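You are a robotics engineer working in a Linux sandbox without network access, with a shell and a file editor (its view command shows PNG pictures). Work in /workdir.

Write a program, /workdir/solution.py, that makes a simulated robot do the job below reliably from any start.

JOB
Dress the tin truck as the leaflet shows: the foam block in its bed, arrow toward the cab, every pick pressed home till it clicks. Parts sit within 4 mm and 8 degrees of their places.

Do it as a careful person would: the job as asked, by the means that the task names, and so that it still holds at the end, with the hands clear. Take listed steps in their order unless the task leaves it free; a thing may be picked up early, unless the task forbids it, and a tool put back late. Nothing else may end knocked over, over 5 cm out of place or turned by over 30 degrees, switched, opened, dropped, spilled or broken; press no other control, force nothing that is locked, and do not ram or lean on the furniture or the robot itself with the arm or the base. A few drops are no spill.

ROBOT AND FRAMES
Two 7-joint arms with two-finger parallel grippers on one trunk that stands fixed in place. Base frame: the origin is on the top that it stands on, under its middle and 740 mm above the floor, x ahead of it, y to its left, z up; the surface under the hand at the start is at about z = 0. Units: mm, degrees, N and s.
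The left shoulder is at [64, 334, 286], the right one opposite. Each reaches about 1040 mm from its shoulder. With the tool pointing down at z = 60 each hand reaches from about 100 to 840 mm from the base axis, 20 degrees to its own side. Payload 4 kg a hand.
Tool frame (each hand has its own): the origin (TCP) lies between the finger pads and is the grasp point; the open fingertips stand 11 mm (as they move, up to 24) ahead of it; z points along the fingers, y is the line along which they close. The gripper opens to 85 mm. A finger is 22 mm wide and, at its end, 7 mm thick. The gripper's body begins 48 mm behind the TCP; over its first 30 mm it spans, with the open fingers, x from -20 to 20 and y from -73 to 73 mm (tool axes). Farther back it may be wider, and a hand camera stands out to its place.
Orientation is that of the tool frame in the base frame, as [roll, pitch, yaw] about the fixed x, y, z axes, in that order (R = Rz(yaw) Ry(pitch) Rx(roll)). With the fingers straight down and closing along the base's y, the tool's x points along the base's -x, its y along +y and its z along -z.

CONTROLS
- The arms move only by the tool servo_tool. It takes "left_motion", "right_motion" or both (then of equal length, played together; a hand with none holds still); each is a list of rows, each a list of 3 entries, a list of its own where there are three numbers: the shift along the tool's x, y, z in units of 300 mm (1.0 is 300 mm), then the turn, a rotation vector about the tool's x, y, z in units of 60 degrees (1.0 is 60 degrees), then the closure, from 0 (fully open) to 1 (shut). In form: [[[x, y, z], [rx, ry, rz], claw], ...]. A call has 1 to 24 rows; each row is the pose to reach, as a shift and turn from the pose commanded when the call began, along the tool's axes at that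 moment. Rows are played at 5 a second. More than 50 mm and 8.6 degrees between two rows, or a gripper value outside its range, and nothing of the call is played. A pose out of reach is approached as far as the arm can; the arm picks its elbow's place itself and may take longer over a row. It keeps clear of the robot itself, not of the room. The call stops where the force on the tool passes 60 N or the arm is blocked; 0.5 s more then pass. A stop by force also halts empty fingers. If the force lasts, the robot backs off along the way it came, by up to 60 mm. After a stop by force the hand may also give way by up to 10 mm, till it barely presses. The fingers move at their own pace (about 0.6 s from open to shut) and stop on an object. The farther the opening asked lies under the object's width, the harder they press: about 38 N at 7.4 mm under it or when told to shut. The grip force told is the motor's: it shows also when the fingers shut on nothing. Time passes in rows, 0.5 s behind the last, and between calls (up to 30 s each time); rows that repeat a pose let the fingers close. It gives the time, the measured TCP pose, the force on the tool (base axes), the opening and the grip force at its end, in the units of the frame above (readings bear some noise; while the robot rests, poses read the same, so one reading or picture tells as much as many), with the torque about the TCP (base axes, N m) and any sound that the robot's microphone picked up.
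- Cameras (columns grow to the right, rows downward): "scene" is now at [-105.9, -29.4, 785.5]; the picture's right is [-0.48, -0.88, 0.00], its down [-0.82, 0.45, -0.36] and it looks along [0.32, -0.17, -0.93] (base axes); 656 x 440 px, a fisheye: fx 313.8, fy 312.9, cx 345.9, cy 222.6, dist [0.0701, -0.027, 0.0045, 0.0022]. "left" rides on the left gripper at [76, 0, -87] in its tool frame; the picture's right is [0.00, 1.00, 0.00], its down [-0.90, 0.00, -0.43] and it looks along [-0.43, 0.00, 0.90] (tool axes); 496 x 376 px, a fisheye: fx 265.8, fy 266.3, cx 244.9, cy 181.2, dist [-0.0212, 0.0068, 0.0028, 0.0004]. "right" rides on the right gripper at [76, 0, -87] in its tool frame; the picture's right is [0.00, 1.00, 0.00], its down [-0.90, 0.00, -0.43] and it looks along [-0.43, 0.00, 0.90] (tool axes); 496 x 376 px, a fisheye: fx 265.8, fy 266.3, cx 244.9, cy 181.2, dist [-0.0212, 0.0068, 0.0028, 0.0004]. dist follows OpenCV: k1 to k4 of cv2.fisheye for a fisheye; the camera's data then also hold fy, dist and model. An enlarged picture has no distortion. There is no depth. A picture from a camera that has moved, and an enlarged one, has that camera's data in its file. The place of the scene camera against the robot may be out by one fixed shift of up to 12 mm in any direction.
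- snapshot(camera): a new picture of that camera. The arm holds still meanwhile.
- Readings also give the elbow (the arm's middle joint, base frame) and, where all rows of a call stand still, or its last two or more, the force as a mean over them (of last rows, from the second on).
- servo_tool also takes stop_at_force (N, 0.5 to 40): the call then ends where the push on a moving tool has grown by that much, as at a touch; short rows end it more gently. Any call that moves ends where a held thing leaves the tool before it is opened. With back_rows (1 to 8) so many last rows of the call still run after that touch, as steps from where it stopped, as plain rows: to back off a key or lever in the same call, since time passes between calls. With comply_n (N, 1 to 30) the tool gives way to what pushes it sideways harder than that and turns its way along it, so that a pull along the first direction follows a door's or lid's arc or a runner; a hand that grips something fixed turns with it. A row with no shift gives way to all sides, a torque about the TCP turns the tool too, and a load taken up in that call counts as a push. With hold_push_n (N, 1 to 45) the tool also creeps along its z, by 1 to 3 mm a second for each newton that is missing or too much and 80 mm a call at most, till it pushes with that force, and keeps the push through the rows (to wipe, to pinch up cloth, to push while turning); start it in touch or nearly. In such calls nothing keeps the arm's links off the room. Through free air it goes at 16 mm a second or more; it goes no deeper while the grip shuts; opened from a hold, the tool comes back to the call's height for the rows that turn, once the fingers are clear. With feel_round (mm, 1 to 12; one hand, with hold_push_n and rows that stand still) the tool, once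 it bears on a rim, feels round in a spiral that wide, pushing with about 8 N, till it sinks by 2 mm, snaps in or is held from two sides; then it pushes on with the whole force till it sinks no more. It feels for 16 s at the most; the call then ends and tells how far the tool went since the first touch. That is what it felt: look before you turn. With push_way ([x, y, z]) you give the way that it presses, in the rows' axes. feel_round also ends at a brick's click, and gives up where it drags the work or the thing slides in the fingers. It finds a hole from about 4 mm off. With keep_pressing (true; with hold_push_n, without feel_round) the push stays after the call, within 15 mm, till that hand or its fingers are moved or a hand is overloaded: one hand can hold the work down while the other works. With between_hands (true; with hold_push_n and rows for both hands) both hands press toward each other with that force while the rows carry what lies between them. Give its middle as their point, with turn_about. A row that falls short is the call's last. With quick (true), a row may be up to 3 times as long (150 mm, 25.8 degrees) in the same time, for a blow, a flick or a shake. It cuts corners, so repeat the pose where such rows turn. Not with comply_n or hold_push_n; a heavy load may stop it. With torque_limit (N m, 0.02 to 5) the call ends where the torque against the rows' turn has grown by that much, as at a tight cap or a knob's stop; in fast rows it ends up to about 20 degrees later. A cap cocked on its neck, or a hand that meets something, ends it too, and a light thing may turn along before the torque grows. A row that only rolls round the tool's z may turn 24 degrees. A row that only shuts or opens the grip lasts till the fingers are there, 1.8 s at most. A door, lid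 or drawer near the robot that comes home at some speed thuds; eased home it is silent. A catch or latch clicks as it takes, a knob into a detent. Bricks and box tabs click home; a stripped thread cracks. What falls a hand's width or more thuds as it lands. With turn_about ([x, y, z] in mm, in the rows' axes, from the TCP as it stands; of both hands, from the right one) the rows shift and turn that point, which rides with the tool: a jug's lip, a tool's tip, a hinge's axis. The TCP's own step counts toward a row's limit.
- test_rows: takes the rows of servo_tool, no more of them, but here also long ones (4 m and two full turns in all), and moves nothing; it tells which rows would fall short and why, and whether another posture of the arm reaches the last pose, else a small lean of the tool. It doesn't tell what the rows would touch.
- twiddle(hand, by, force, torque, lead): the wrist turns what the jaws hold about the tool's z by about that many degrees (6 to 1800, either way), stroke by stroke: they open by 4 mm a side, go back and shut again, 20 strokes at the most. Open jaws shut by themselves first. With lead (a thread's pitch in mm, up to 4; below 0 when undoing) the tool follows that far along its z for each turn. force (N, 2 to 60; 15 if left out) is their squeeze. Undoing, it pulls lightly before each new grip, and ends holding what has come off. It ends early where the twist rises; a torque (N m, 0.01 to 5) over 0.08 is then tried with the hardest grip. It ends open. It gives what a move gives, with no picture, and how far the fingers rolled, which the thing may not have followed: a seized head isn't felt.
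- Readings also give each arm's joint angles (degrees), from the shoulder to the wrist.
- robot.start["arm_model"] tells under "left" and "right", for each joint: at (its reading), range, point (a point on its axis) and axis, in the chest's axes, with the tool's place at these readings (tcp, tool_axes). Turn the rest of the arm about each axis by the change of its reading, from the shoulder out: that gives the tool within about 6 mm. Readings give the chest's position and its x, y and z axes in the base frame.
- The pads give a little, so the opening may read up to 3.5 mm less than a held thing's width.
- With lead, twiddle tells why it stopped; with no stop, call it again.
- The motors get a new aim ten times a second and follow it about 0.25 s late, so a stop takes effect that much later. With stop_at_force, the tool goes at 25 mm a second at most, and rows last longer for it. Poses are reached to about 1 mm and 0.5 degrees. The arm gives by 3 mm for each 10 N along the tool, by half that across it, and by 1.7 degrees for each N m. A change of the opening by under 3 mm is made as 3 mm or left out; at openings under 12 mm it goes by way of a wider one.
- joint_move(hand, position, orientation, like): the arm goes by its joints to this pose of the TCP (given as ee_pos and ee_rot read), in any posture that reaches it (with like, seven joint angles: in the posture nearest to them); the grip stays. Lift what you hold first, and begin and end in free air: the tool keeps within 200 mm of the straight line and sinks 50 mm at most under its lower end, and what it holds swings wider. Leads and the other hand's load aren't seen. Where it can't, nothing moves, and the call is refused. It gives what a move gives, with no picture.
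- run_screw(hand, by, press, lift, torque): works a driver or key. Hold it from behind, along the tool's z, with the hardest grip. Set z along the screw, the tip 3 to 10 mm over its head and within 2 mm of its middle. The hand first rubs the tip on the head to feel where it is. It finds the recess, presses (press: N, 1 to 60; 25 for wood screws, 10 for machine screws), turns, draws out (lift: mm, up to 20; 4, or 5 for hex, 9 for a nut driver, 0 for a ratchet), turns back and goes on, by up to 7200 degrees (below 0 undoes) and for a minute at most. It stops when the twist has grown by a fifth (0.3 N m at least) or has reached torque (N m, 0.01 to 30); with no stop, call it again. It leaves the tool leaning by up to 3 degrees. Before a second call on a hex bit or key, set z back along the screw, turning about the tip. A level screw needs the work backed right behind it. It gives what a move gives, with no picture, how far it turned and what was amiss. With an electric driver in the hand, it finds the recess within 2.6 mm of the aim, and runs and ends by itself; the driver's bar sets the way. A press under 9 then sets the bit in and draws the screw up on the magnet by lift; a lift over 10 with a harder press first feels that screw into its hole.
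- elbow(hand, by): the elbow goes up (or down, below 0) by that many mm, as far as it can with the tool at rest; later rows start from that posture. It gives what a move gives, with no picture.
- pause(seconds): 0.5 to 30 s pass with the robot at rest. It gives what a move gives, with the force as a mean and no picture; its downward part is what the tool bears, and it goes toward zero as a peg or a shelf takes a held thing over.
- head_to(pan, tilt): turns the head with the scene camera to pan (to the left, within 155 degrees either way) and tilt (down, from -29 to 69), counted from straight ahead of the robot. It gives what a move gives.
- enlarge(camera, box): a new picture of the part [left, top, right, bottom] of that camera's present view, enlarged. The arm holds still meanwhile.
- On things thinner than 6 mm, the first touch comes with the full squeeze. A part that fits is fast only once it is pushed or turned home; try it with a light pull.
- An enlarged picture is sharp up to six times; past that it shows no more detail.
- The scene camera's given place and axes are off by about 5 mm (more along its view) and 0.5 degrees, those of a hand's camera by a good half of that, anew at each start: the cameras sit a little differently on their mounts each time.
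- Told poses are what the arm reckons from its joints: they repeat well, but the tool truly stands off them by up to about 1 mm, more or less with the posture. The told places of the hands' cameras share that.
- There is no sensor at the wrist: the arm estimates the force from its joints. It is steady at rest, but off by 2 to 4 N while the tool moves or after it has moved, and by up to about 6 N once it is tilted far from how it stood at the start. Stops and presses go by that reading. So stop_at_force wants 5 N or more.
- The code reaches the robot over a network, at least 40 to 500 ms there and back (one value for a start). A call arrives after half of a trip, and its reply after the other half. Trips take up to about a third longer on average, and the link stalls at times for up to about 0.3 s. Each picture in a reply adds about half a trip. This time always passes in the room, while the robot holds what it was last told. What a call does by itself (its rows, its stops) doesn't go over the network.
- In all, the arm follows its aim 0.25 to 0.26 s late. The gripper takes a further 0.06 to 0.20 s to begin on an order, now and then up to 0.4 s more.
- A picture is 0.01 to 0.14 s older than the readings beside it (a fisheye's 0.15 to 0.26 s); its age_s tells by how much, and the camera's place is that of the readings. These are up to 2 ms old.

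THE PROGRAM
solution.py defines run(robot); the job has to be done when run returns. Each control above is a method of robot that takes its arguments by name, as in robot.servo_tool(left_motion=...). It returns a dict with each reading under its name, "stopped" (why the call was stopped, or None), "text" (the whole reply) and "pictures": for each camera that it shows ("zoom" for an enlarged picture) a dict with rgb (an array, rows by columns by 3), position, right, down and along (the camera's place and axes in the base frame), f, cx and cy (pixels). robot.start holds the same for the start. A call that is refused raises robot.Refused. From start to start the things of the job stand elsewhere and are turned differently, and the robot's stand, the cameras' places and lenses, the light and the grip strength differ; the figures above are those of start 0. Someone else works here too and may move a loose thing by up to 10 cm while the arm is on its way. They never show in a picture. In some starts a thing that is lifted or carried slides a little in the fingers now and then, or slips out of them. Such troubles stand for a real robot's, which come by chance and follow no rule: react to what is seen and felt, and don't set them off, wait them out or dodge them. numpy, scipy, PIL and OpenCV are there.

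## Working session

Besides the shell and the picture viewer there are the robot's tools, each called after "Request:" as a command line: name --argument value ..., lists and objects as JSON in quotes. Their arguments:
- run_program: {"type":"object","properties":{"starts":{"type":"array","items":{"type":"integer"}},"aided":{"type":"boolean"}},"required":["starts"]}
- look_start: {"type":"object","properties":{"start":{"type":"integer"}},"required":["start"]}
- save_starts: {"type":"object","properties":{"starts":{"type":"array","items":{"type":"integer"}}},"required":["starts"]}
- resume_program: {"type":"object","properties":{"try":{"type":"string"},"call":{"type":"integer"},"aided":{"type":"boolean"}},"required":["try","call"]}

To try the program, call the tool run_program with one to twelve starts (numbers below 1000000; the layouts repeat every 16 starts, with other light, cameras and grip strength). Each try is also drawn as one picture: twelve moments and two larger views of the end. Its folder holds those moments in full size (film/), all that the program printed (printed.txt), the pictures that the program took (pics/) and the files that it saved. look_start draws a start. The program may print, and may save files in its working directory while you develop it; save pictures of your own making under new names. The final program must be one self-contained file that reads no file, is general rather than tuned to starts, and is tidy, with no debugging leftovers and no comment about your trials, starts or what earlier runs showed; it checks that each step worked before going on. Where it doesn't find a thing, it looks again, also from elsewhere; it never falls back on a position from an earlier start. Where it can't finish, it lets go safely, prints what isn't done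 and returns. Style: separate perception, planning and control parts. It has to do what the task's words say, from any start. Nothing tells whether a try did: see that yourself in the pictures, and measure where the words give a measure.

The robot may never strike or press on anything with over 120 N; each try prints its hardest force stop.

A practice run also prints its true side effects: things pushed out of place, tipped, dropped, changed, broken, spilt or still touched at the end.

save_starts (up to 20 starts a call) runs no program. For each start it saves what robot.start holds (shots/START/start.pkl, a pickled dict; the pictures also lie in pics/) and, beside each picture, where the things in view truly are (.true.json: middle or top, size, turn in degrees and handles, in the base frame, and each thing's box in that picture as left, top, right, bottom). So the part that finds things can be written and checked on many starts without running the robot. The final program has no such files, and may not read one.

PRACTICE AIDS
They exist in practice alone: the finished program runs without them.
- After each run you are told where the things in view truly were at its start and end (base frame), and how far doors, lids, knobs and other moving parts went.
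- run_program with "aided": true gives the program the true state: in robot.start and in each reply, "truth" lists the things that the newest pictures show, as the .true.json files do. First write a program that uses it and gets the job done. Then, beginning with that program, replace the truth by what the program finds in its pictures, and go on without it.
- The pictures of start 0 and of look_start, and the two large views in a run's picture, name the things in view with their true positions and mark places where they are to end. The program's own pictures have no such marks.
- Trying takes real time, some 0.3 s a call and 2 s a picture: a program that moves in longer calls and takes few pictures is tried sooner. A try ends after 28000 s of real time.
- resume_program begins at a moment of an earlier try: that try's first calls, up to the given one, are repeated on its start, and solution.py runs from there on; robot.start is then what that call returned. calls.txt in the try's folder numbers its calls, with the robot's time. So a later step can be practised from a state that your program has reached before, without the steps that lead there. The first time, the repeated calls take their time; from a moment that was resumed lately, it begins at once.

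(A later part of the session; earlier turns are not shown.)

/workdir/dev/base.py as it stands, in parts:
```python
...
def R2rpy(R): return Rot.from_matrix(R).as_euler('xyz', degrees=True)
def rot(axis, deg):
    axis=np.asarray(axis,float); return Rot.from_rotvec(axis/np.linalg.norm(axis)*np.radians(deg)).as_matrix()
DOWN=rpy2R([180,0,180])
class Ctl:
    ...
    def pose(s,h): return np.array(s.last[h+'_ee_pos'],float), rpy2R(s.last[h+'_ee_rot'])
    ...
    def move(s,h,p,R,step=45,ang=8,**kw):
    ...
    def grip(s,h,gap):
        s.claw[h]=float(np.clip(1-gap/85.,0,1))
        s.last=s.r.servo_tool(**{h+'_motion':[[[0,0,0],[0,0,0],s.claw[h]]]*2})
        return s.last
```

View /workdir/tmp/leaflet.png

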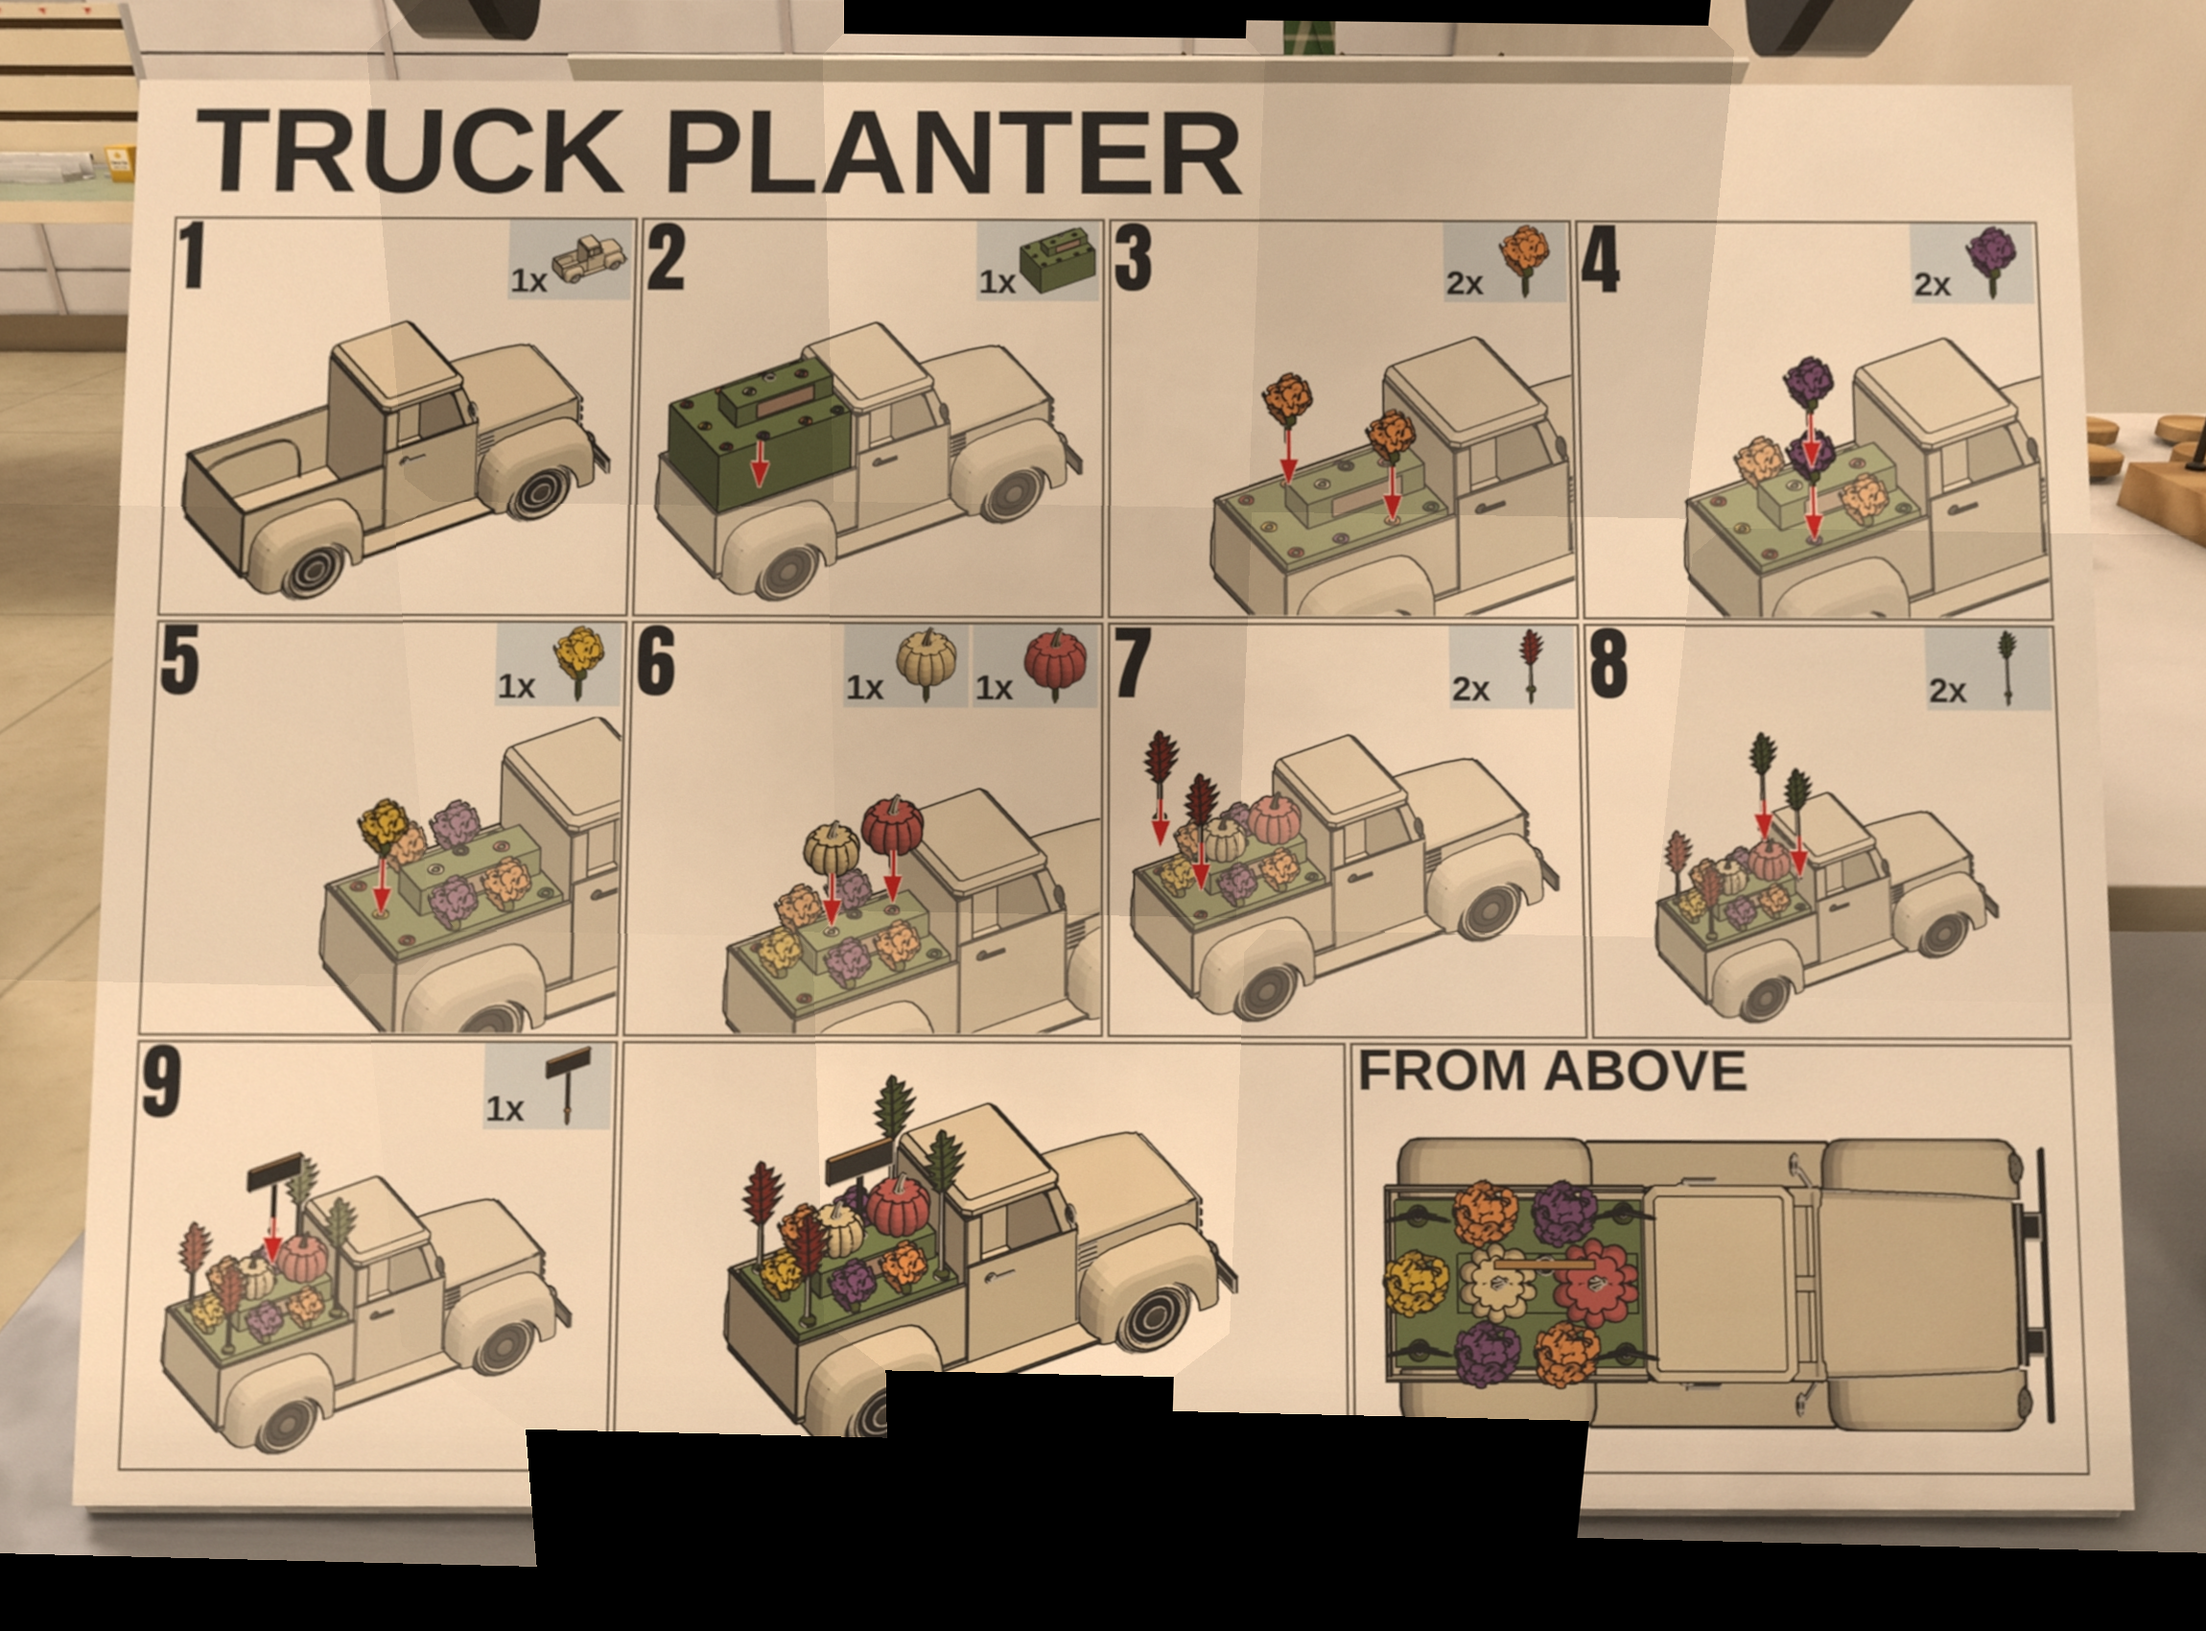

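```bash
cd /workdir; python3 -c "
import cv2
im=cv2.imread('tmp/leaflet.png')
cv2.imwrite('tmp/l2.png',np.hstack([cv2.resize(im[1170:1500,1420:1800],None,fx=3,fy=3,interpolation=cv2.INTER_CUBIC),cv2.resize(im[1110:1440,740:1060],None,fx=3,fy=3,interpolation=cv2.INTER_CUBIC)])) if (np:=__import__('numpy')) else 0
"
cat >> dev/base.py <<'EOF'

CAM_P=np.array([76.,0,-87]); CAM_R=np.array([[0,1,0],[-0.9027,0,-0.4303],[-0.4303,0,0.9027]]).T  # columns right, down, along
def project(p,X):
    d=np.asarray(X,float)-p['position']; x=d@p['right']; y=d@p['down']; z=d@p['along']
    if p.get('model')=='fisheye':
        r=np.hypot(x,y); th=np.arctan2(r,z); k=p['dist']; t2=th*th
        s=th*(1+t2*(k[0]+t2*(k[1]+t2*(k[2]+t2*k[3]))))/np.maximum(r,1e-9)
        return np.stack([p['f']*x*s+p['cx'],p['fy']*y*s+p['cy']],-1)
    return np.stack([p['f']*x/z+p['cx'],p['f']*y/z+p['cy']],-1)
def cam_pose(target,R,dist):
    """TCP position so that camera looks at target"""
    along=R@CAM_R[:,2]
    return np.asarray(target,float)-along*dist-R@CAM_P
def hand_cam(c,h):
    p,R=c.pose(h); d=dict(c.r.start['pictures'][h]); A=R@CAM_R
    d.update(position=p+R@CAM_P,right=A[:,0],down=A[:,1],along=A[:,2]); return d
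def zoom(c,h,X,rad):
    cam=hand_cam(c,h); u=project(cam,X); s=rad/np.linalg.norm(np.asarray(X)-cam['position'])*cam['f']
    b=[int(max(0,u[0]-s)),int(max(0,u[1]-s)),int(min(495,u[0]+s)),int(min(375,u[1]+s))]
    return c.r.enlarge(camera=h,box=b)
def Rz(a): return rot([0,0,1],a)
def Ry(a): return rot([0,1,0],a)
def Rx(a): return rot([1,0,0],a)
EOF
cat > dev/e2.py <<'EOF'
def run(robot):
    c=Ctl(robot); P={}
    def look(name,X,R,dist,rad):
        c.move('right',cam_pose(X,R,dist),R)
        r=zoom(c,'right',X,rad); P[name]=r['pictures']['zoom']; print(name,r['text'])
        return r
    c.move('left',[400,250,400],DOWN)
    V=Ry(25.5)@DOWN
    r=look('foam',[476,-478,100],V,300,100)
    print(r['truth'])
    look('foam2',[476,-478,80],Ry(-30)@DOWN,300,100)
    look('purple',[462,-629,23],V,260,55)
    look('green',[243,-659,6],V,280,110)
    look('sign',[255,-549,80],Ry(-20)@DOWN,260,80)
    look('pink',[161,-493,27],V,280,60)
    look('red',[314,-408,6],V,330,90)
    c.move('right',[300,-350,350],V)
    look('bed',[295,-270,80],V,380,130)
    look('orange',[491,-356,16],V,300,55)
    look('yellow',[529,-92,23],V,330,55)
    look('cream',[544,35,26],V,330,55)
    pickle.dump(P,open('p.pkl','wb'))
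EOF
cat dev/base.py dev/e2.py > solution.py
```

```text
(no output)
```

Request:
run_program --starts '[2]' --aided true

```text
start 2: the program ran to its end; ended at 30 s after 24 calls; force stops 0; side effects: none; picture: runs/005_start2/film.png
truly, at the start (base frame, mm): bare tin truck middle [295.0, -143.0, 124.0], turned 90.0 degrees; floral foam block middle [476.0, -478.0, 56.0], turned -93.0 degrees; orange blossom pick middle [491.0, -356.0, 16.0], turned -69.0 degrees; orange blossom pick middle [498.0, 234.0, 23.0], turned 160.0 degrees; purple blossom pick middle [462.0, -629.0, 23.0], turned 49.0 degrees; purple blossom pick middle [528.0, -230.0, 23.0], turned -63.0 degrees; yellow blossom pick middle [529.0, -92.0, 23.0], turned 59.0 degrees; short red leaf pick middle [314.0, -408.0, 6.0], turned 97.0 degrees; short red leaf pick middle [307.0, 195.0, 6.0], turned 117.0 degrees; tall green leaf pick middle [243.0, -659.0, 6.0], turned -103.0 degrees; tall green leaf pick middle [249.0, -429.0, 6.0], turned 91.0 degrees; pink pumpkin pick middle [161.0, -493.0, 27.0], turned 77.0 degrees; cream pumpkin pick middle [544.0, 35.0, 26.0], turned -180.0 degrees; black sign pick middle [255.0, -549.0, 69.0], turned 88.0 degrees; square pick rack middle [292.0, -550.0, 17.0], turned 88.0 degrees; truck leaflet middle [-4.0, -640.0, 133.0], turned 90.0 degrees
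truly, at the end (base frame, mm): bare tin truck middle [295.0, -143.0, 124.0], turned 90.0 degrees; floral foam block middle [476.0, -478.0, 56.0], turned -93.0 degrees; orange blossom pick middle [491.0, -356.0, 16.0], turned -69.0 degrees; orange blossom pick middle [498.0, 234.0, 23.0], turned 160.0 degrees; purple blossom pick middle [462.0, -629.0, 23.0], turned 49.0 degrees; purple blossom pick middle [528.0, -230.0, 23.0], turned -63.0 degrees; yellow blossom pick middle [529.0, -92.0, 23.0], turned 59.0 degrees; short red leaf pick middle [314.0, -408.0, 6.0], turned 97.0 degrees; short red leaf pick middle [307.0, 195.0, 6.0], turned 117.0 degrees; tall green leaf pick middle [243.0, -659.0, 6.0], turned -103.0 degrees; tall green leaf pick middle [249.0, -429.0, 6.0], turned 91.0 degrees; pink pumpkin pick middle [161.0, -493.0, 27.0], turned 77.0 degrees; cream pumpkin pick middle [544.0, 35.0, 26.0], turned -180.0 degrees; black sign pick middle [255.0, -549.0, 69.0], turned 88.0 degrees; long pick rack middle [442.0, -118.0, 17.0], turned 89.0 degrees; bare truck rear wheels middle [295.0, -285.0, 40.0], turned to 0.0 degrees (shut 0.0, open 360.0)
truly, parts that move: bare truck rear wheels turns from 0 (shut) to 360 (open) degrees: 0 at the start, 0 to 0 on the way, 0 at the end
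 [249.0, -429.0, 6.0], 'size': [43.0, 14.0, 186.0], 'yaw': 91.0, 'tilt': 91, 'foot_top_z': [-9.0, 21.0]}, {'name': 'pink pumpkin pick', 'centre': [161.0, -493.0, 27.0], 'size': [56.0, 56.0, 82.0], 'yaw': 77.0, 'tilt': 84, 'foot_top_z': [-16.0, 71.0]}, {'name': 'cream pumpkin pick', 'centre': [544.0, 35.0, 26.0], 'size': [50.0, 50.0, 77.0], 'yaw': -180.0, 'tilt': 96, 'foot_top_z': [-3.0, 55.0]}, {'name': 'black sign pick', 'centre': [255.0, -549.0, 69.0], 'size': [66.0, 9.0, 118.0], 'yaw': 88.0, 'tilt': 0, 'foot_top_z': [10.0, 128.0]}, {'name': 'square pick rack', 'centre': [292.0, -550.0, 17.0], 'size': [200.0, 125.0, 34.0], 'yaw': 88.0, 'tilt': 0, 'foot_top_z': [0.0, 34.0]}, {'name': 'bare truck rear wheels', 'centre': [295.0, -285.0, 40.0], 'moves': 'turns', 'axis': [-1.0, 0.0, 0.0], 'pivot': [295.0, -285.0, 40.0], 'now': 0.0, 'shut_open': [0.0, 360.0]}]
move right [ 338. -478.  213.] err [ 0.2  0.7 -1. ] 0.6 [-38.6, -3.7, 11.2, 139.5, -44.3, 32.2, -94.7]
foam2 2.56 times; it has an f, cx and cy of its own
move right [ 493. -629.  172.] err [0.4 0.6 1. ] 0.3 [-20.8, 53.6, 17.8, 52.9, 0.0, 96.2, -145.6]
purple 4.29 times; it has an f, cx and cy of its own
move right [ 274. -659.  175.] err [ 1.   0.1 -0.9] 0.4 [-29.0, 33.2, 22.1, 94.8, 7.8, 70.7, -134.0]
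green 2.09 times; it has an f, cx and cy of its own
move right [ 171. -549.  207.] err [0.3 0.4 1.4] 0.2 [-55.7, -3.8, 31.7, 134.4, -23.5, 50.3, -77.3]
sign 2.82 times; it has an f, cx and cy of its own
move right [ 192. -493.  196.] err [-0.2 -0.6 -0.1] 0.2 [-37.1, 12.4, -6.0, 122.5, 15.1, 68.1, -157.7]
pink 4.21 times; it has an f, cx and cy of its own
move right [ 345. -408.  225.] err [-0.7  1.   0.6] 0.2 [-19.1, 23.1, -11.7, 100.0, 7.7, 82.9, -175.6]
red 3.24 times; it has an f, cx and cy of its own
move right [ 300 -350  350] err [-0.7 -1.4  0. ] 0.4 [0.6, 8.8, 4.7, 94.4, 1.2, 101.9, -175.5]
move right [ 326. -270.  349.] err [0.7 0.9 0.1] 0.4 [43.4, 16.2, 46.7, 90.0, -9.9, 104.7, -175.3]
bed 2.50 times; it has an f, cx and cy of its own
move right [ 522. -356.  205.] err [-0.3 -1.6 -0.7] 0.5 [16.1, 49.5, 42.4, 64.2, -22.2, 101.2, -157.9]
orange 4.94 times; it has an f, cx and cy of its own
move right [560. -92. 242.] err [-11.4 -64.9 -10.5] 0.6 [33.3, 58.3, 57.5, 45.5, -43.7, 117.5, -175.4]
yellow 5.19 times; it has an f, cx and cy of its own
move right [575.  35. 245.] err [ -26.  -188.4  -13.6] 0.8 [33.5, 58.0, 57.3, 45.9, -44.0, 117.0, -175.5]
cream 4.34 times; it has an f, cx and cy of its own
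```

View /workdir/tmp/l2.png

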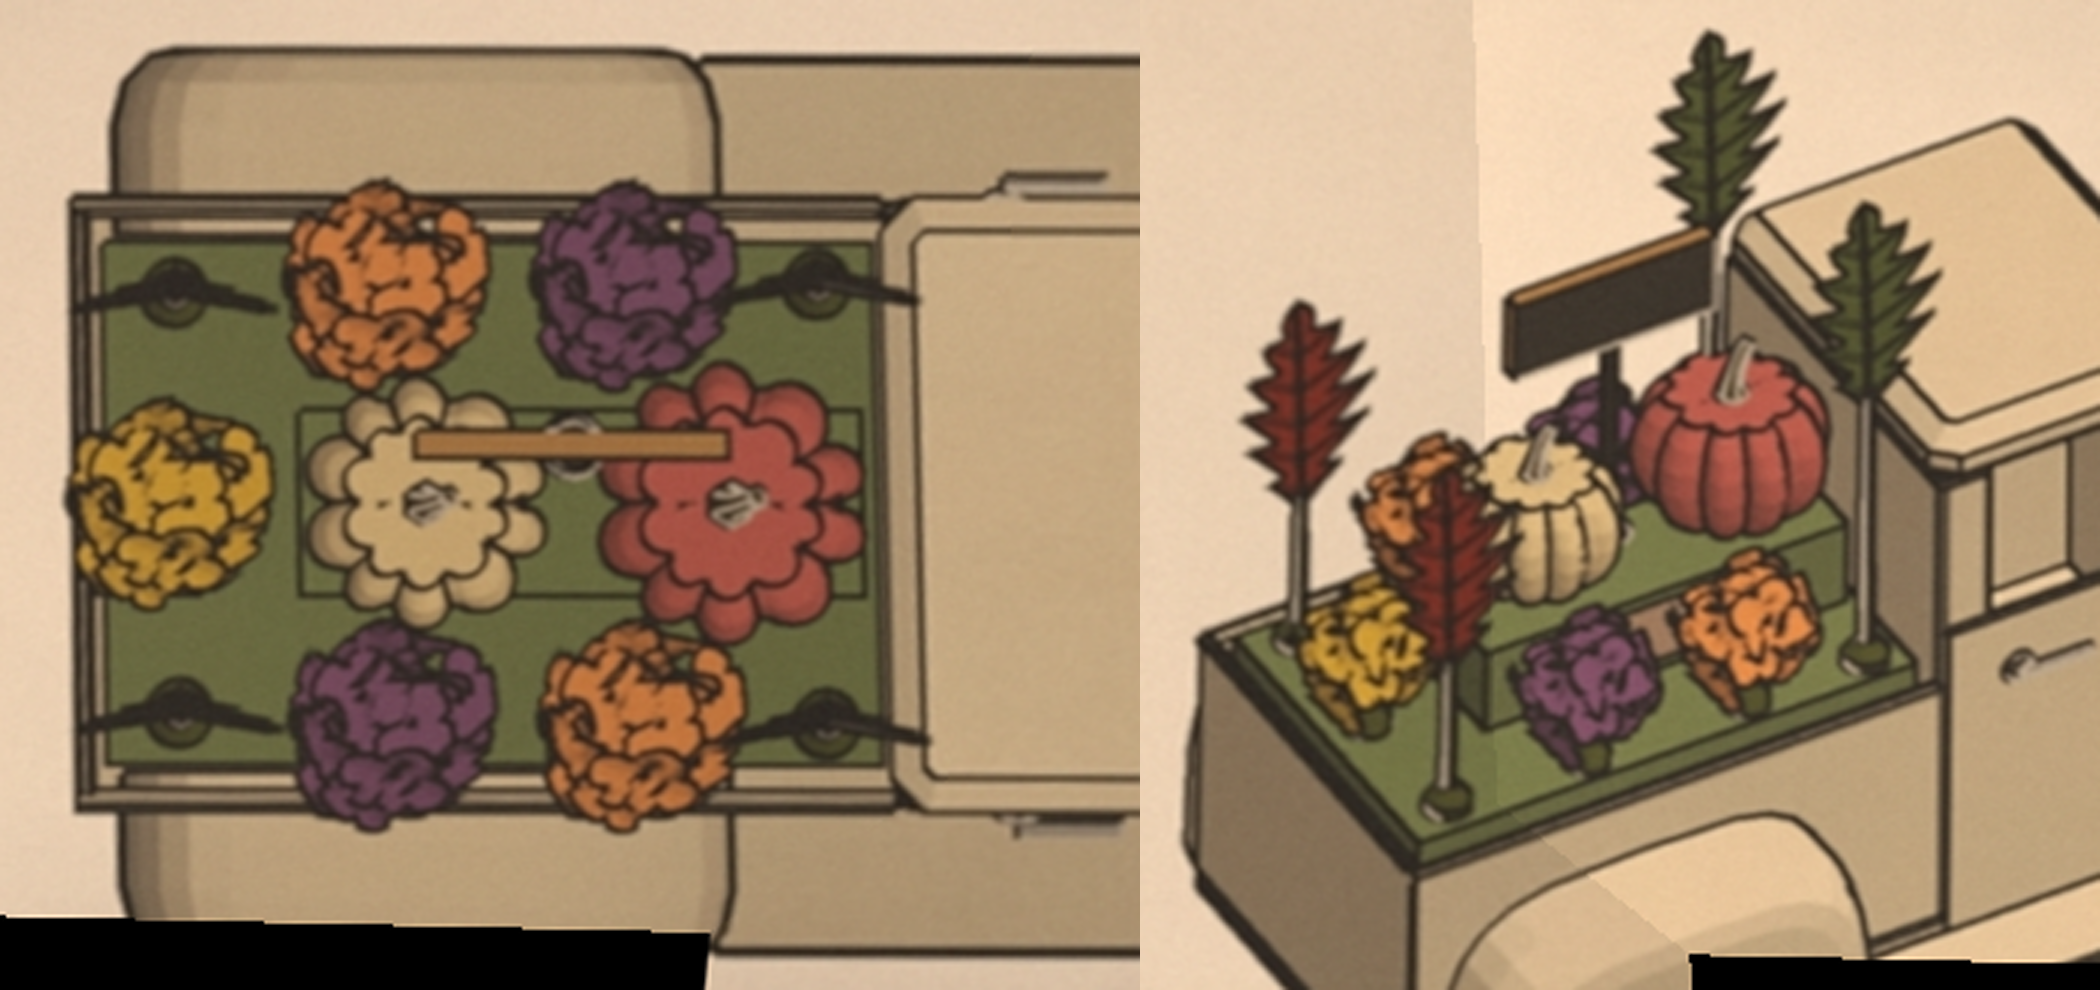

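```bash
cd /workdir; cat > dev/show.py <<'EOF'
import pickle,sys,cv2,numpy as np
def sheet(ims,cols,out,names=None,size=496):
    T=[]
    for i,im in enumerate(ims):
        s=size/max(im.shape[:2]); im=cv2.resize(im,None,fx=s,fy=s,interpolation=cv2.INTER_AREA if s<1 else cv2.INTER_CUBIC)
        t=np.zeros((size,size,3),np.uint8); t[:im.shape[0],:im.shape[1]]=im[:size,:size]
        if names: cv2.putText(t,str(names[i]),(4,16),0,0.55,(0,255,255),1,cv2.LINE_AA)
        T.append(t)
    while len(T)%cols: T.append(np.zeros_like(T[0]))
    cv2.imwrite(out,np.vstack([np.hstack(T[i:i+cols]) for i in range(0,len(T),cols)]))
if __name__=='__main__':
    P=pickle.load(open(sys.argv[1],'rb'))
    sheet([p['rgb'][...,::-1].copy() for p in P.values()],4,'tmp/o.png',list(P))
EOF
python3 dev/show.py runs/005_start2/p.pkl; head -c 600 runs/005_start2/printed.txt
```

```text
move left [400 250 400] err [-0.7 -0.6 -0.1] 0.1 [8.4, 4.8, -5.3, 84.5, 0.4, 90.6, 166.5]
move right [ 507. -478.  289.] err [ 0.2 -0.5  0.7] 0.3 [-14.1, 42.7, 0.7, 52.0, 6.4, 109.8, -164.5]
foam 2.58 times; it has an f, cx and cy of its own
[{'name': 'bare tin truck', 'centre': [295.0, -143.0, 124.0], 'size': [435.0, 187.0, 180.0], 'yaw': 90.0, 'tilt': 0, 'foot_top_z': [34.0, 214.0]}, {'name': 'floral foam block', 'centre': [476.0, -478.0, 56.0], 'size': [162.0, 107.0, 112.0], 'yaw': -93.0, 'tilt': 0, 'foot_top_z': [0.0, 112.0]}, {'name': 'orange blossom pick', 'centre': [491.0, -356.0, 16.0]
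```

View /workdir/tmp/o.png

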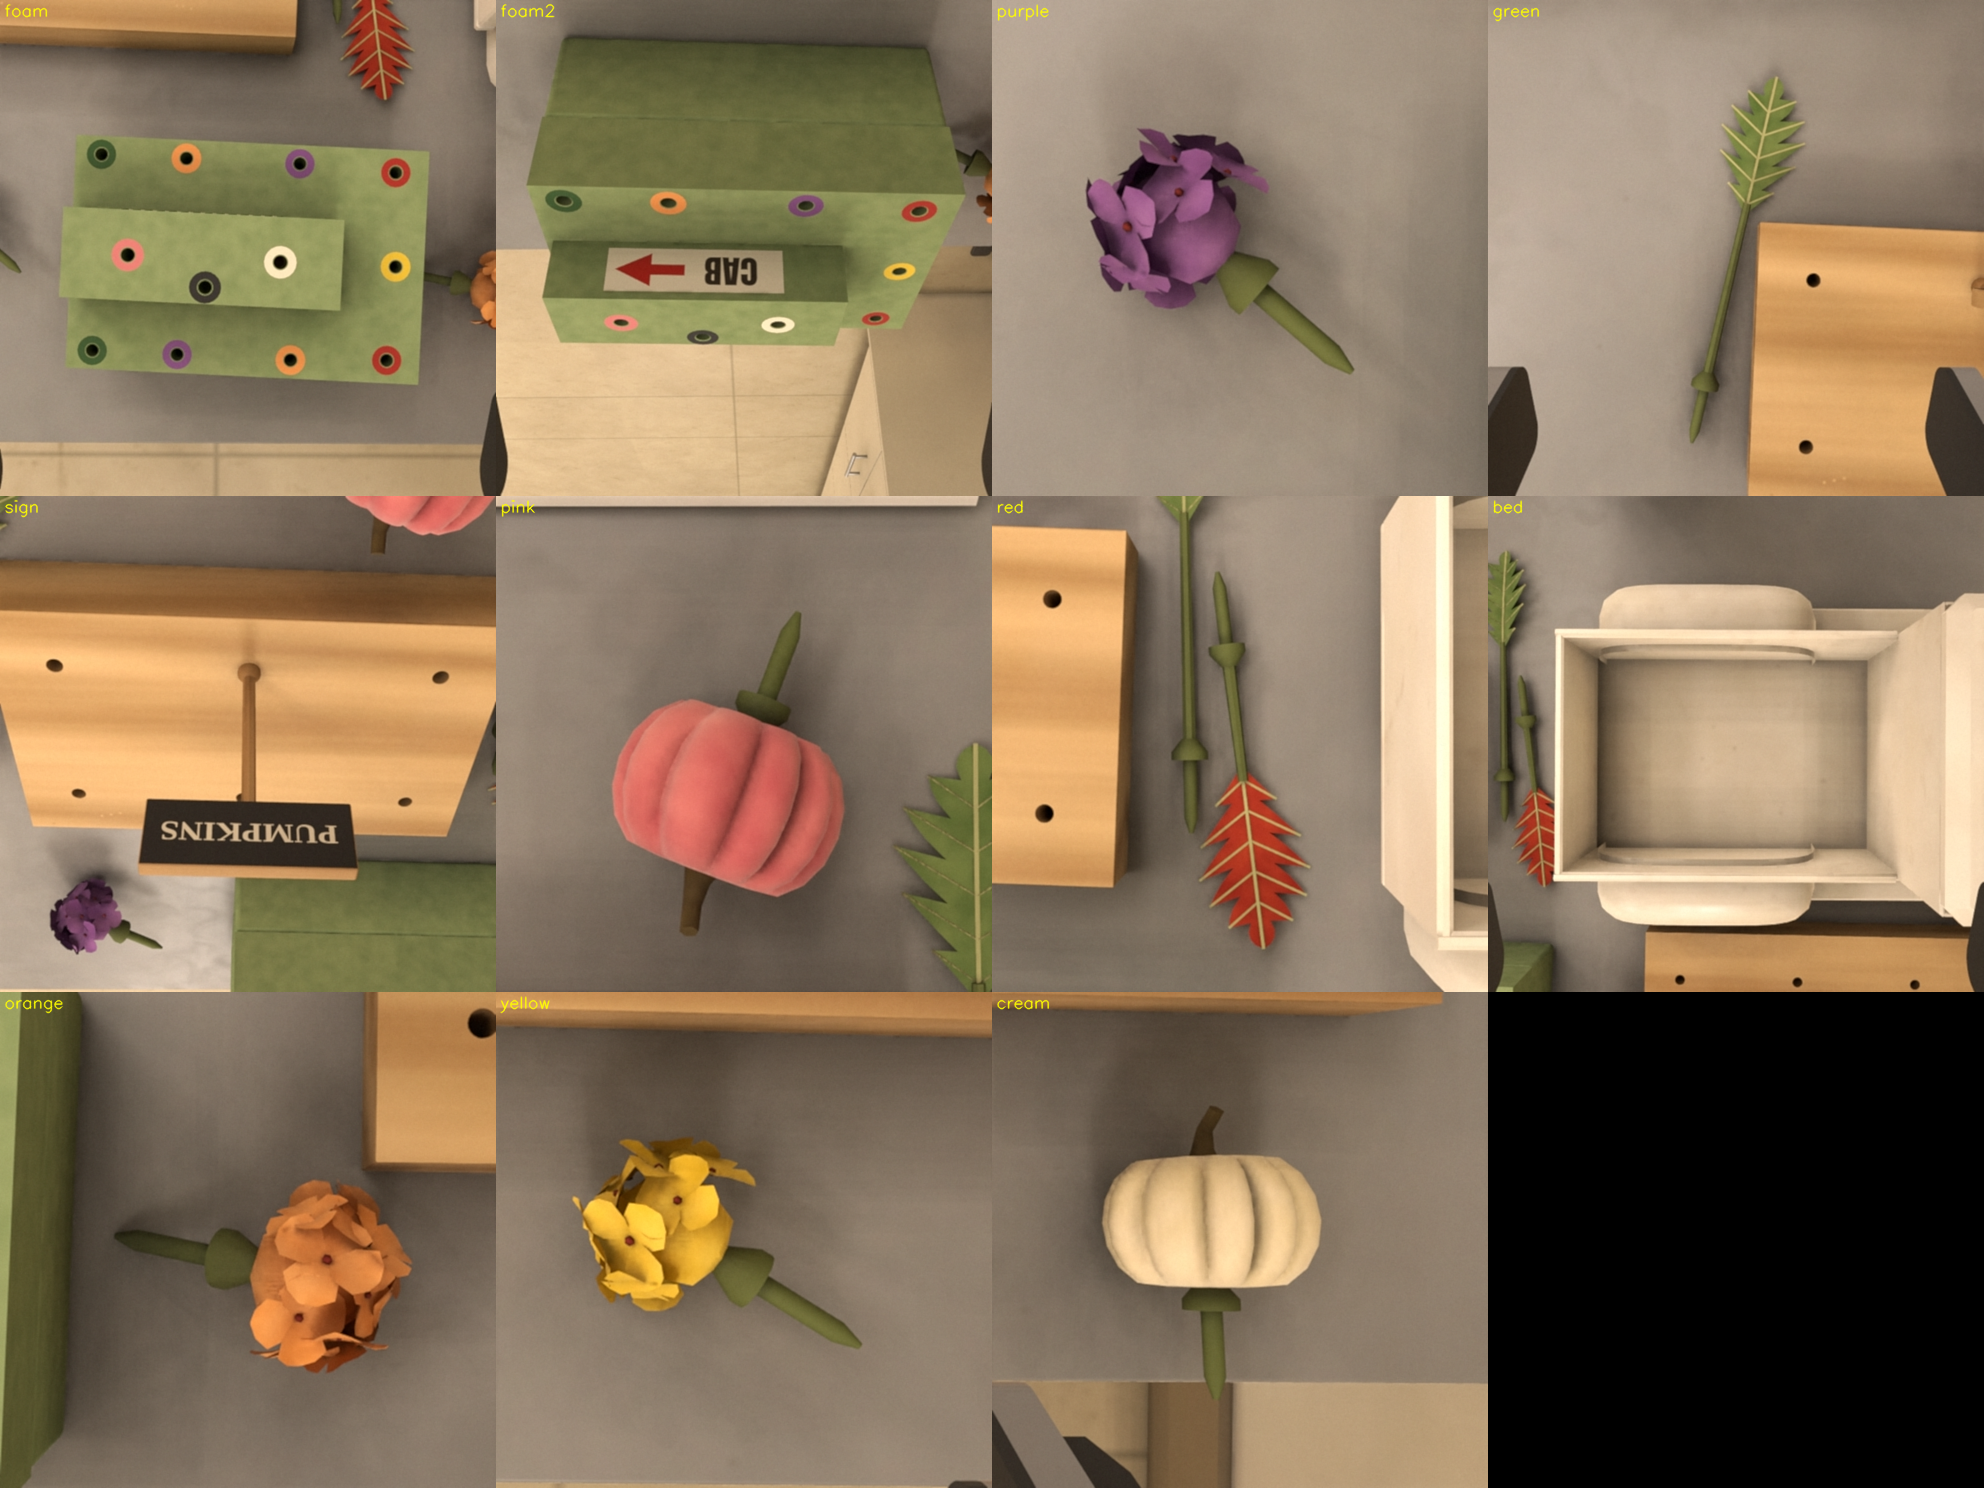

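```bash
cd /workdir; cat >> dev/base.py <<'EOF'
def rays(p,uv):
    uv=np.asarray(uv,float); x=(uv[...,0]-p['cx'])/p['f']; y=(uv[...,1]-p['cy'])/p.get('fy',p['f'])
    if p.get('model')=='fisheye':
        rd=np.maximum(np.hypot(x,y),1e-9); th=rd.copy(); k=p['dist']
        for _ in range(8):
            t2=th*th; th=rd/(1+t2*(k[0]+t2*(k[1]+t2*(k[2]+t2*k[3]))))
        d=np.stack([x/rd*np.sin(th),y/rd*np.sin(th),np.cos(th)],-1)
    else:
        d=np.stack([x,y,np.ones_like(x)],-1); d/=np.linalg.norm(d,axis=-1,keepdims=True)
    return d@np.array([p['right'],p['down'],p['along']])
def onz(p,uv,z):
    d=rays(p,uv); return p['position']+d*((z-p['position'][2])/d[...,2])[...,None]
def tri(obs):
    A=np.zeros((3,3));b=np.zeros(3)
    for p,uv in obs:
        d=rays(p,uv); M=np.eye(3)-np.outer(d,d); A+=M; b+=M@p['position']
    return np.linalg.solve(A,b)
EOF
cat > tmp/m.py <<'EOF'
import sys; sys.path.insert(0,'dev')
from base import *
np.set_printoptions(precision=1,suppress=True)
P=pickle.load(open('runs/005_start2/p.pkl','rb'))
a,b=P['foam'],P['foam2']
pts={'gR':((101,154),(563,201)),'oR':((186,158),(667,203)),'pR':((300,163),(805,205)),'rR':((395,172),(918,211)),'y':((395,267),(899,271)),'rL':((386,360),(875,318)),'pink':((127,254),(621,322)),'sign':((204,287),(702,336)),'cream':((280,262),(777,324)),
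'c1':((76,135),(527,184)),'c2':((429,151),(964,196)),'r1':((62,207),(543,296)),'r2':((344,220),(847,301)),'r3':((59,297),(561,342)),'r4':((340,310),(835,345))}
R=Rz(93)
for k,(u,v) in pts.items():
    X=tri([(a,u),(b,(v[0]-496,v[1]))]); print(k,R@(X-[476,-478,0]))
for k,u in {'gL':(92,350),'pL':(177,354),'oL':(290,360),'c3':(66,366),'c4':(418,384)}.items(): print(k,R@(onz(a,u,88)-[476,-478,0]))
p=P['bed']
for z in (110,115,120):
  print(z,[onz(p,(u-1488,v-496),z) for u,v in [(1556,629),(1554,880),(1897,631),(1897,881),(1563,634)]])
for z in (34,38,42):
  print(z,[onz(p,(u-1488,v-496),z) for u,v in [(1598,661),(1598,847),(1867,661),(1867,850)]])
p=P['purple']
print('purple',[onz(p,(u-992,v),22.5) for u,v in [(1353,372),(1264,294),(1278,268),(1243,312),(1228,268),(1165,220),(1090,190)]])
p=P['pink']
print('pink',[onz(p,(u-496,v-496),27) for u,v in [(798,612),(765,700),(738,700),(790,712),(758,718),(700,873),(690,934),(614,770),(843,815)]])
p=P['cream']
print('cream',[onz(p,(u-992,v-992),26) for u,v in [(1215,1398),(1212,1310),(1183,1305),(1240,1305),(1212,1288),(1205,1155),(1215,1107),(1104,1220),(1320,1220)]])
p=P['red']
print('red',[onz(p,(u-992,v-496),6) for u,v in [(1218,572),(1226,645),(1210,652),(1244,650),(1229,668),(1244,778),(1263,948),(1200,880),(1308,867)]])
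p=P['green']
print('green',[onz(p,(u-1488,v),6) for u,v in [(1693,442),(1703,390),(1747,205),(1777,77),(1722,150),(1804,146)]])
EOF
python3 tmp/m.py
```

```text
gR [ 71.3 -40.2  86.9]
oR [ 32.1 -40.4  86.9]
pR [-20.6 -40.9  86.6]
rR [-64.7 -39.1  86.9]
y [-67.1   4.2  86.9]
rL [-65.1  46.9  87.2]
pink [ 51.7   4.5 114.5]
sign [ 18.6  16.6 114.2]
cream [-12.6   4.4 114.3]
c1 [ 83.4 -48.5  85.8]
c2 [-79.6 -49.5  87.2]
r1 [ 80.1 -13.7 113.4]
r2 [-38.7 -14.6 113.7]
r3 [ 79.4  24.  114.2]
r4 [-39.3  23.  114.2]
gL [69.8 49.6 88. ]
pL [30.9 49.3 88. ]
oL [-20.7  49.2  88. ]
c3 [81.2 57.5 88. ]
c4 [-79.5  56.9  88. ]
110 [array([ 233.3, -365.8,  110. ]), array([ 365.4, -366.4,  110. ]), array([ 233.8, -186.1,  110. ]), array([ 365.6, -186. ,  110. ]), array([ 235.9, -362.2,  110. ])]
115 [array([ 234.2, -364.5,  115. ]), array([ 364.4, -365. ,  115. ]), array([ 234.7, -187.3,  115. ]), array([ 364.6, -187.2,  115. ]), array([ 236.7, -360.8,  115. ])]
120 [array([ 235. , -363.1,  120. ]), array([ 363.4, -363.6,  120. ]), array([ 235.6, -188.5,  120. ]), array([ 363.6, -188.4,  120. ]), array([ 237.6, -359.5,  120. ])]
34 [array([ 240.2, -359.7,   34. ]), array([ 359.3, -359.3,   34. ]), array([ 239.7, -187.2,   34. ]), array([ 360.9, -187. ,   34. ])]
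38 [array([ 240.7, -358.9,   38. ]), array([ 358.7, -358.5,   38. ]), array([ 240.3, -187.9,   38. ]), array([ 360.3, -187.8,   38. ])]
42 [array([ 241.2, -358.1,   42. ]), array([ 358.1, -357.7,   42. ]), array([ 240.8, -188.7,   42. ]), array([ 359.7, -188.6,   42. ])]
purple [array([ 489.2, -604.2,   22.5]), array([ 471.4, -624.6,   22.5]), array([ 465.4, -621.4,   22.5]), array([ 475.5, -629.4,   22.5]), array([ 465.4, -632.9,   22.5]), array([ 454.5, -647.4,   22.5]), array([ 447.6, -664.7,   22.5])]
pink [array([ 127.5, -479.6,   27. ]), array([ 149.5, -487.9,   27. ]), array([ 149.4, -494.7,   27. ]), array([ 152.5, -481.7,   27. ]), array([ 154. , -489.7,   27. ]), array([ 192.7, -504.3,   27. ]), array([ 207.9, -506.9,   27. ]), array([ 166.8, -525.7,   27. ]), array([ 178.3, -468.5,   27. ])]
cream [array([589. ,  36.3,  26. ]), array([564.7,  35.2,  26. ]), array([563.3,  27.2,  26. ]), array([563.3,  42.9,  26. ]), array([558.6,  35.1,  26. ]), array([522. ,  32.8,  26. ]), array([508.8,  35.4,  26. ]), array([540. ,   5.2,  26. ]), array([539.8,  64.7,  26. ])]
red [array([ 247.2, -417.5,    6. ]), array([ 275.2, -414.5,    6. ]), array([ 277.9, -420.7,    6. ]), array([ 277.2, -407.6,    6. ]), array([ 284.1, -413.4,    6. ]), array([ 326.3, -407.8,    6. ]), array([ 391.6, -400.8,    6. ]), array([ 365.4, -424.9,    6. ]), array([ 360.6, -383.4,    6. ])]
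green [array([ 338.8, -681.3,    6. ]), array([ 312.7, -676.3,    6. ]), array([ 219.7, -654.6,    6. ]), array([ 155.5, -639.7,    6. ]), array([ 192.2, -667.2,    6. ]), array([ 190.1, -626.1,    6. ])]
```

```bash
cd /workdir; pip list 2>/dev/null | head -40; which gcc cc; free -g; cat > tmp/k.py <<'EOF'
import sys; sys.path.insert(0,'dev')
from base import *
np.set_printoptions(precision=2,suppress=True,linewidth=150)
for s in (0,5):
  st=pickle.load(open(f'shots/{s}/start.pkl','rb'))
  for h in ('left','right'):
    m=st['arm_model'][h]; P=np.array(m['point']); A=np.array(m['axis']); t=np.array(m['tcp']); T=np.array(m['tool_axes']).T
    for i in range(7):
        R=rot(A[i],-m['at'][i]); o=P[i].copy()
        P[i+1:]=(P[i+1:]-o)@R.T+o; A[i+1:]=A[i+1:]@R.T; t=R@(t-o)+o; T=R@T
    print(h);print(np.hstack([P,A]));print(t,T.T.ravel())
EOF
python3 tmp/k.py
```

```text
               total        used        free      shared  buff/cache   available
Mem:               3           0           3           0           0           3
Swap:              0           0           0
left
[[  60.    330.   -128.3     0.      0.     -1.  ]
 [  60.07  335.38    0.     -0.      1.      0.  ]
 [  59.99  341.71  210.42    0.      0.      1.  ]
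 [  60.01  335.42  420.78   -0.      1.     -0.  ]
 [  60.05  328.99  629.15    0.      0.      1.  ]
 [  60.05  328.79  735.11   -0.      1.      0.  ]
 [  60.03  328.66  902.51   -0.     -0.      1.  ]]
[  60.06  328.66 1044.61] [-1. -0. -0.  0. -1. -0. -0. -0.  1.]
right
[[  60.   -330.   -128.3     0.      0.      1.  ]
 [  60.03 -335.41    0.      0.      1.      0.  ]
 [  60.01 -341.74  210.4     0.      0.     -1.  ]
 [  59.99 -335.44  420.74    0.      1.      0.  ]
 [  59.89 -329.06  629.22    0.      0.     -1.  ]
 [  59.94 -328.91  735.13    0.      1.     -0.  ]
 [  59.98 -328.7   902.53    0.     -0.     -1.  ]]
[  60.01 -328.65 1044.63] [-1. -0. -0.  0. -1.  0. -0.  0.  1.]
left
[[  60.    330.   -128.3     0.      0.     -1.  ]
 [  60.06  335.36   -0.     -0.      1.      0.  ]
 [  59.91  341.76  210.38   -0.      0.      1.  ]
 [  59.96  335.43  420.76   -0.      1.      0.  ]
 [  59.92  328.94  629.21    0.      0.      1.  ]
 [  59.98  328.8   735.11   -0.      1.      0.  ]
 [  59.96  328.67  902.51    0.      0.      1.  ]]
[  59.95  328.69 1044.61] [-1. -0.  0.  0. -1.  0.  0.  0.  1.]
right
[[  60.   -330.   -128.3     0.      0.      1.  ]
 [  59.95 -335.38    0.      0.      1.      0.  ]
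 [  59.98 -341.76  210.43    0.     -0.     -1.  ]
 [  59.92 -335.36  420.82    0.      1.      0.  ]
 [  59.97 -329.05  629.35   -0.      0.     -1.  ]
 [  59.92 -328.87  735.19    0.      1.      0.  ]
 [  59.91 -328.69  902.69   -0.      0.     -1.  ]]
[  59.94 -328.66 1044.69] [-1.  0.  0. -0. -1. -0.  0. -0.  1.]which: no gcc in (/usr/local/sbin:/usr/local/bin:/usr/sbin:/usr/bin:/sbin:/bin)
which: no cc in (/usr/local/sbin:/usr/local/bin:/usr/sbin:/usr/bin:/sbin:/bin)
```

```bash
cd /workdir; cat >> dev/base.py <<'EOF'
SIGNS={'left':np.array([-1,1,1,1,1,1,1.]),'right':np.array([1,1,-1,1,-1,1,-1.])}
SH={'left':np.array([60,330,286.]),'right':np.array([60,-330,286.])}
LIM=np.array([175,126,175,145,175,117,175.])
def ik_all(h,p,R):
    L1,L2,L3=420.8,314.3,309.5
    w=np.asarray(p,float)-R[:,2]*L3-SH[h]; d=np.linalg.norm(w)
    c4=(d*d-L1*L1-L2*L2)/(2*L1*L2)
    if abs(c4)>1: return np.zeros((0,7))
    q4=np.arccos(c4); n=w/d; u=np.array([0,0,1.])-n*n[2]; u/=np.linalg.norm(u); v=np.cross(n,u)
    a=(d*d+L1*L1-L2*L2)/(2*d); r=np.sqrt(L1*L1-a*a); out=[]
    for psi in np.radians(np.arange(-80,81,10)):
        e=n*a+r*(u*np.cos(psi)+v*np.sin(psi)); z=e/L1; y=np.cross(e,w-e); y/=np.linalg.norm(y); A=np.array([np.cross(y,z),y,z]).T
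        B=(A@Ry(np.degrees(q4))).T@R@np.diag([-1,-1,1.])
        e1=Rot.from_matrix(A).as_euler('ZYZ',degrees=True); e2=Rot.from_matrix(B).as_euler('ZYZ',degrees=True)
        for f1 in (0,1):
            for f2 in (0,1):
                a1=e1 if not f1 else np.array([e1[0]+180,-e1[1],e1[2]+180]); a2=e2 if not f2 else np.array([e2[0]+180,-e2[1],e2[2]+180])
                q=(np.r_[a1,np.degrees(q4),a2]*SIGNS[h]+180)%360-180
                out.append(np.r_[q,np.degrees(psi)])
    return np.array(out)
def jmove(c,h,p,R):
    Q=ik_all(h,p,R); q0=np.array(c.last[h+'_joint angles'])
    m=(LIM-abs(Q[:,:7])).min(1)
    cost=abs(Q[:,:7]-q0).sum(1)*0.1+abs(Q[:,7])*0.3-np.minimum(m,25)*3+1000*(m<0)
    q=Q[np.argmin(cost),:7]
    t=c.last['time_s']
    c.last=c.r.joint_move(hand=h,position=list(map(float,p)),orientation=list(map(float,R2rpy(R))),like=list(map(float,q)))
    p1,R1=c.pose(h)
    print('jmove',h,np.round(p),'err',np.round(p1-p,1),round(Rot.from_matrix(R1.T@R).magnitude()*57.3,1),np.round(q),c.last[h+'_joint angles'],c.last['stopped'],round(c.last['time_s']-t,1))
    return c.last
def aim(pos,target,up=(0,0,1)):
    """tool pose with camera at pos looking at target, camera on the 'up' side of the tool"""
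    a=np.asarray(target,float)-pos; a/=np.linalg.norm(a); d=-(np.array(up,float)-a*np.dot(a,up)); d/=np.linalg.norm(d)
    R=np.array([np.cross(d,a),d,a]).T@CAM_R.T
    R=Rot.from_matrix(R).as_matrix()
    return np.asarray(pos,float)-R@CAM_P,R
EOF
cat > dev/e3.py <<'EOF'
def run(robot):
    c=Ctl(robot); P={}
    def keep(n,r):
        P[n]=dict(r['pictures']['zoom'],L=c.pose('left'),R=c.pose('right'),gap=c.last['right_finger_gap'])
    jmove(c,'left',*aim([380,150,450],[380,-300,420]))
    jmove(c,'right',[380,-300,350],DOWN)
    keep('side',zoom(c,'left',[380,-300,470],190))
    keep('side2',zoom(c,'left',[380,-300,390],90))
    c.move('right',[380,-300,350],Rz(90)@DOWN)
    keep('front',zoom(c,'left',[380,-300,470],190))
    for g in (85,45,20,0):
        c.grip('right',g); print(c.last['right_finger_gap'],c.last['right_grasp_force'])
        keep('front%d'%g,zoom(c,'left',[380,-300,390],90))
    c.move('right',[380,-300,350],Rz(0)@DOWN)
    keep('side0',zoom(c,'left',[380,-300,390],90))
    c.grip('right',85)
    jmove(c,'right',*aim([520,-520,330],[308,-511,110],(1,0,0)))
    keep('signback',zoom(c,'right',[308,-511,100],70))
    jmove(c,'left',*aim([350,100,500],[350,330,0],(0,-1,0)))
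    P['wall']=robot.snapshot(camera='left')['pictures']['left']
    jmove(c,'left',*aim([250,200,550],[350,330,0],(0,-1,0)))
    P['wall2']=robot.snapshot(camera='left')['pictures']['left']
    r=robot.head_to(pan=0,tilt=69); print(r['text'])
    P['scene']=robot.snapshot(camera='scene')['pictures']['scene']
    pickle.dump(P,open('p.pkl','wb'))
EOF
cat dev/base.py dev/e3.py > solution.py
```

```text
(no output)
```

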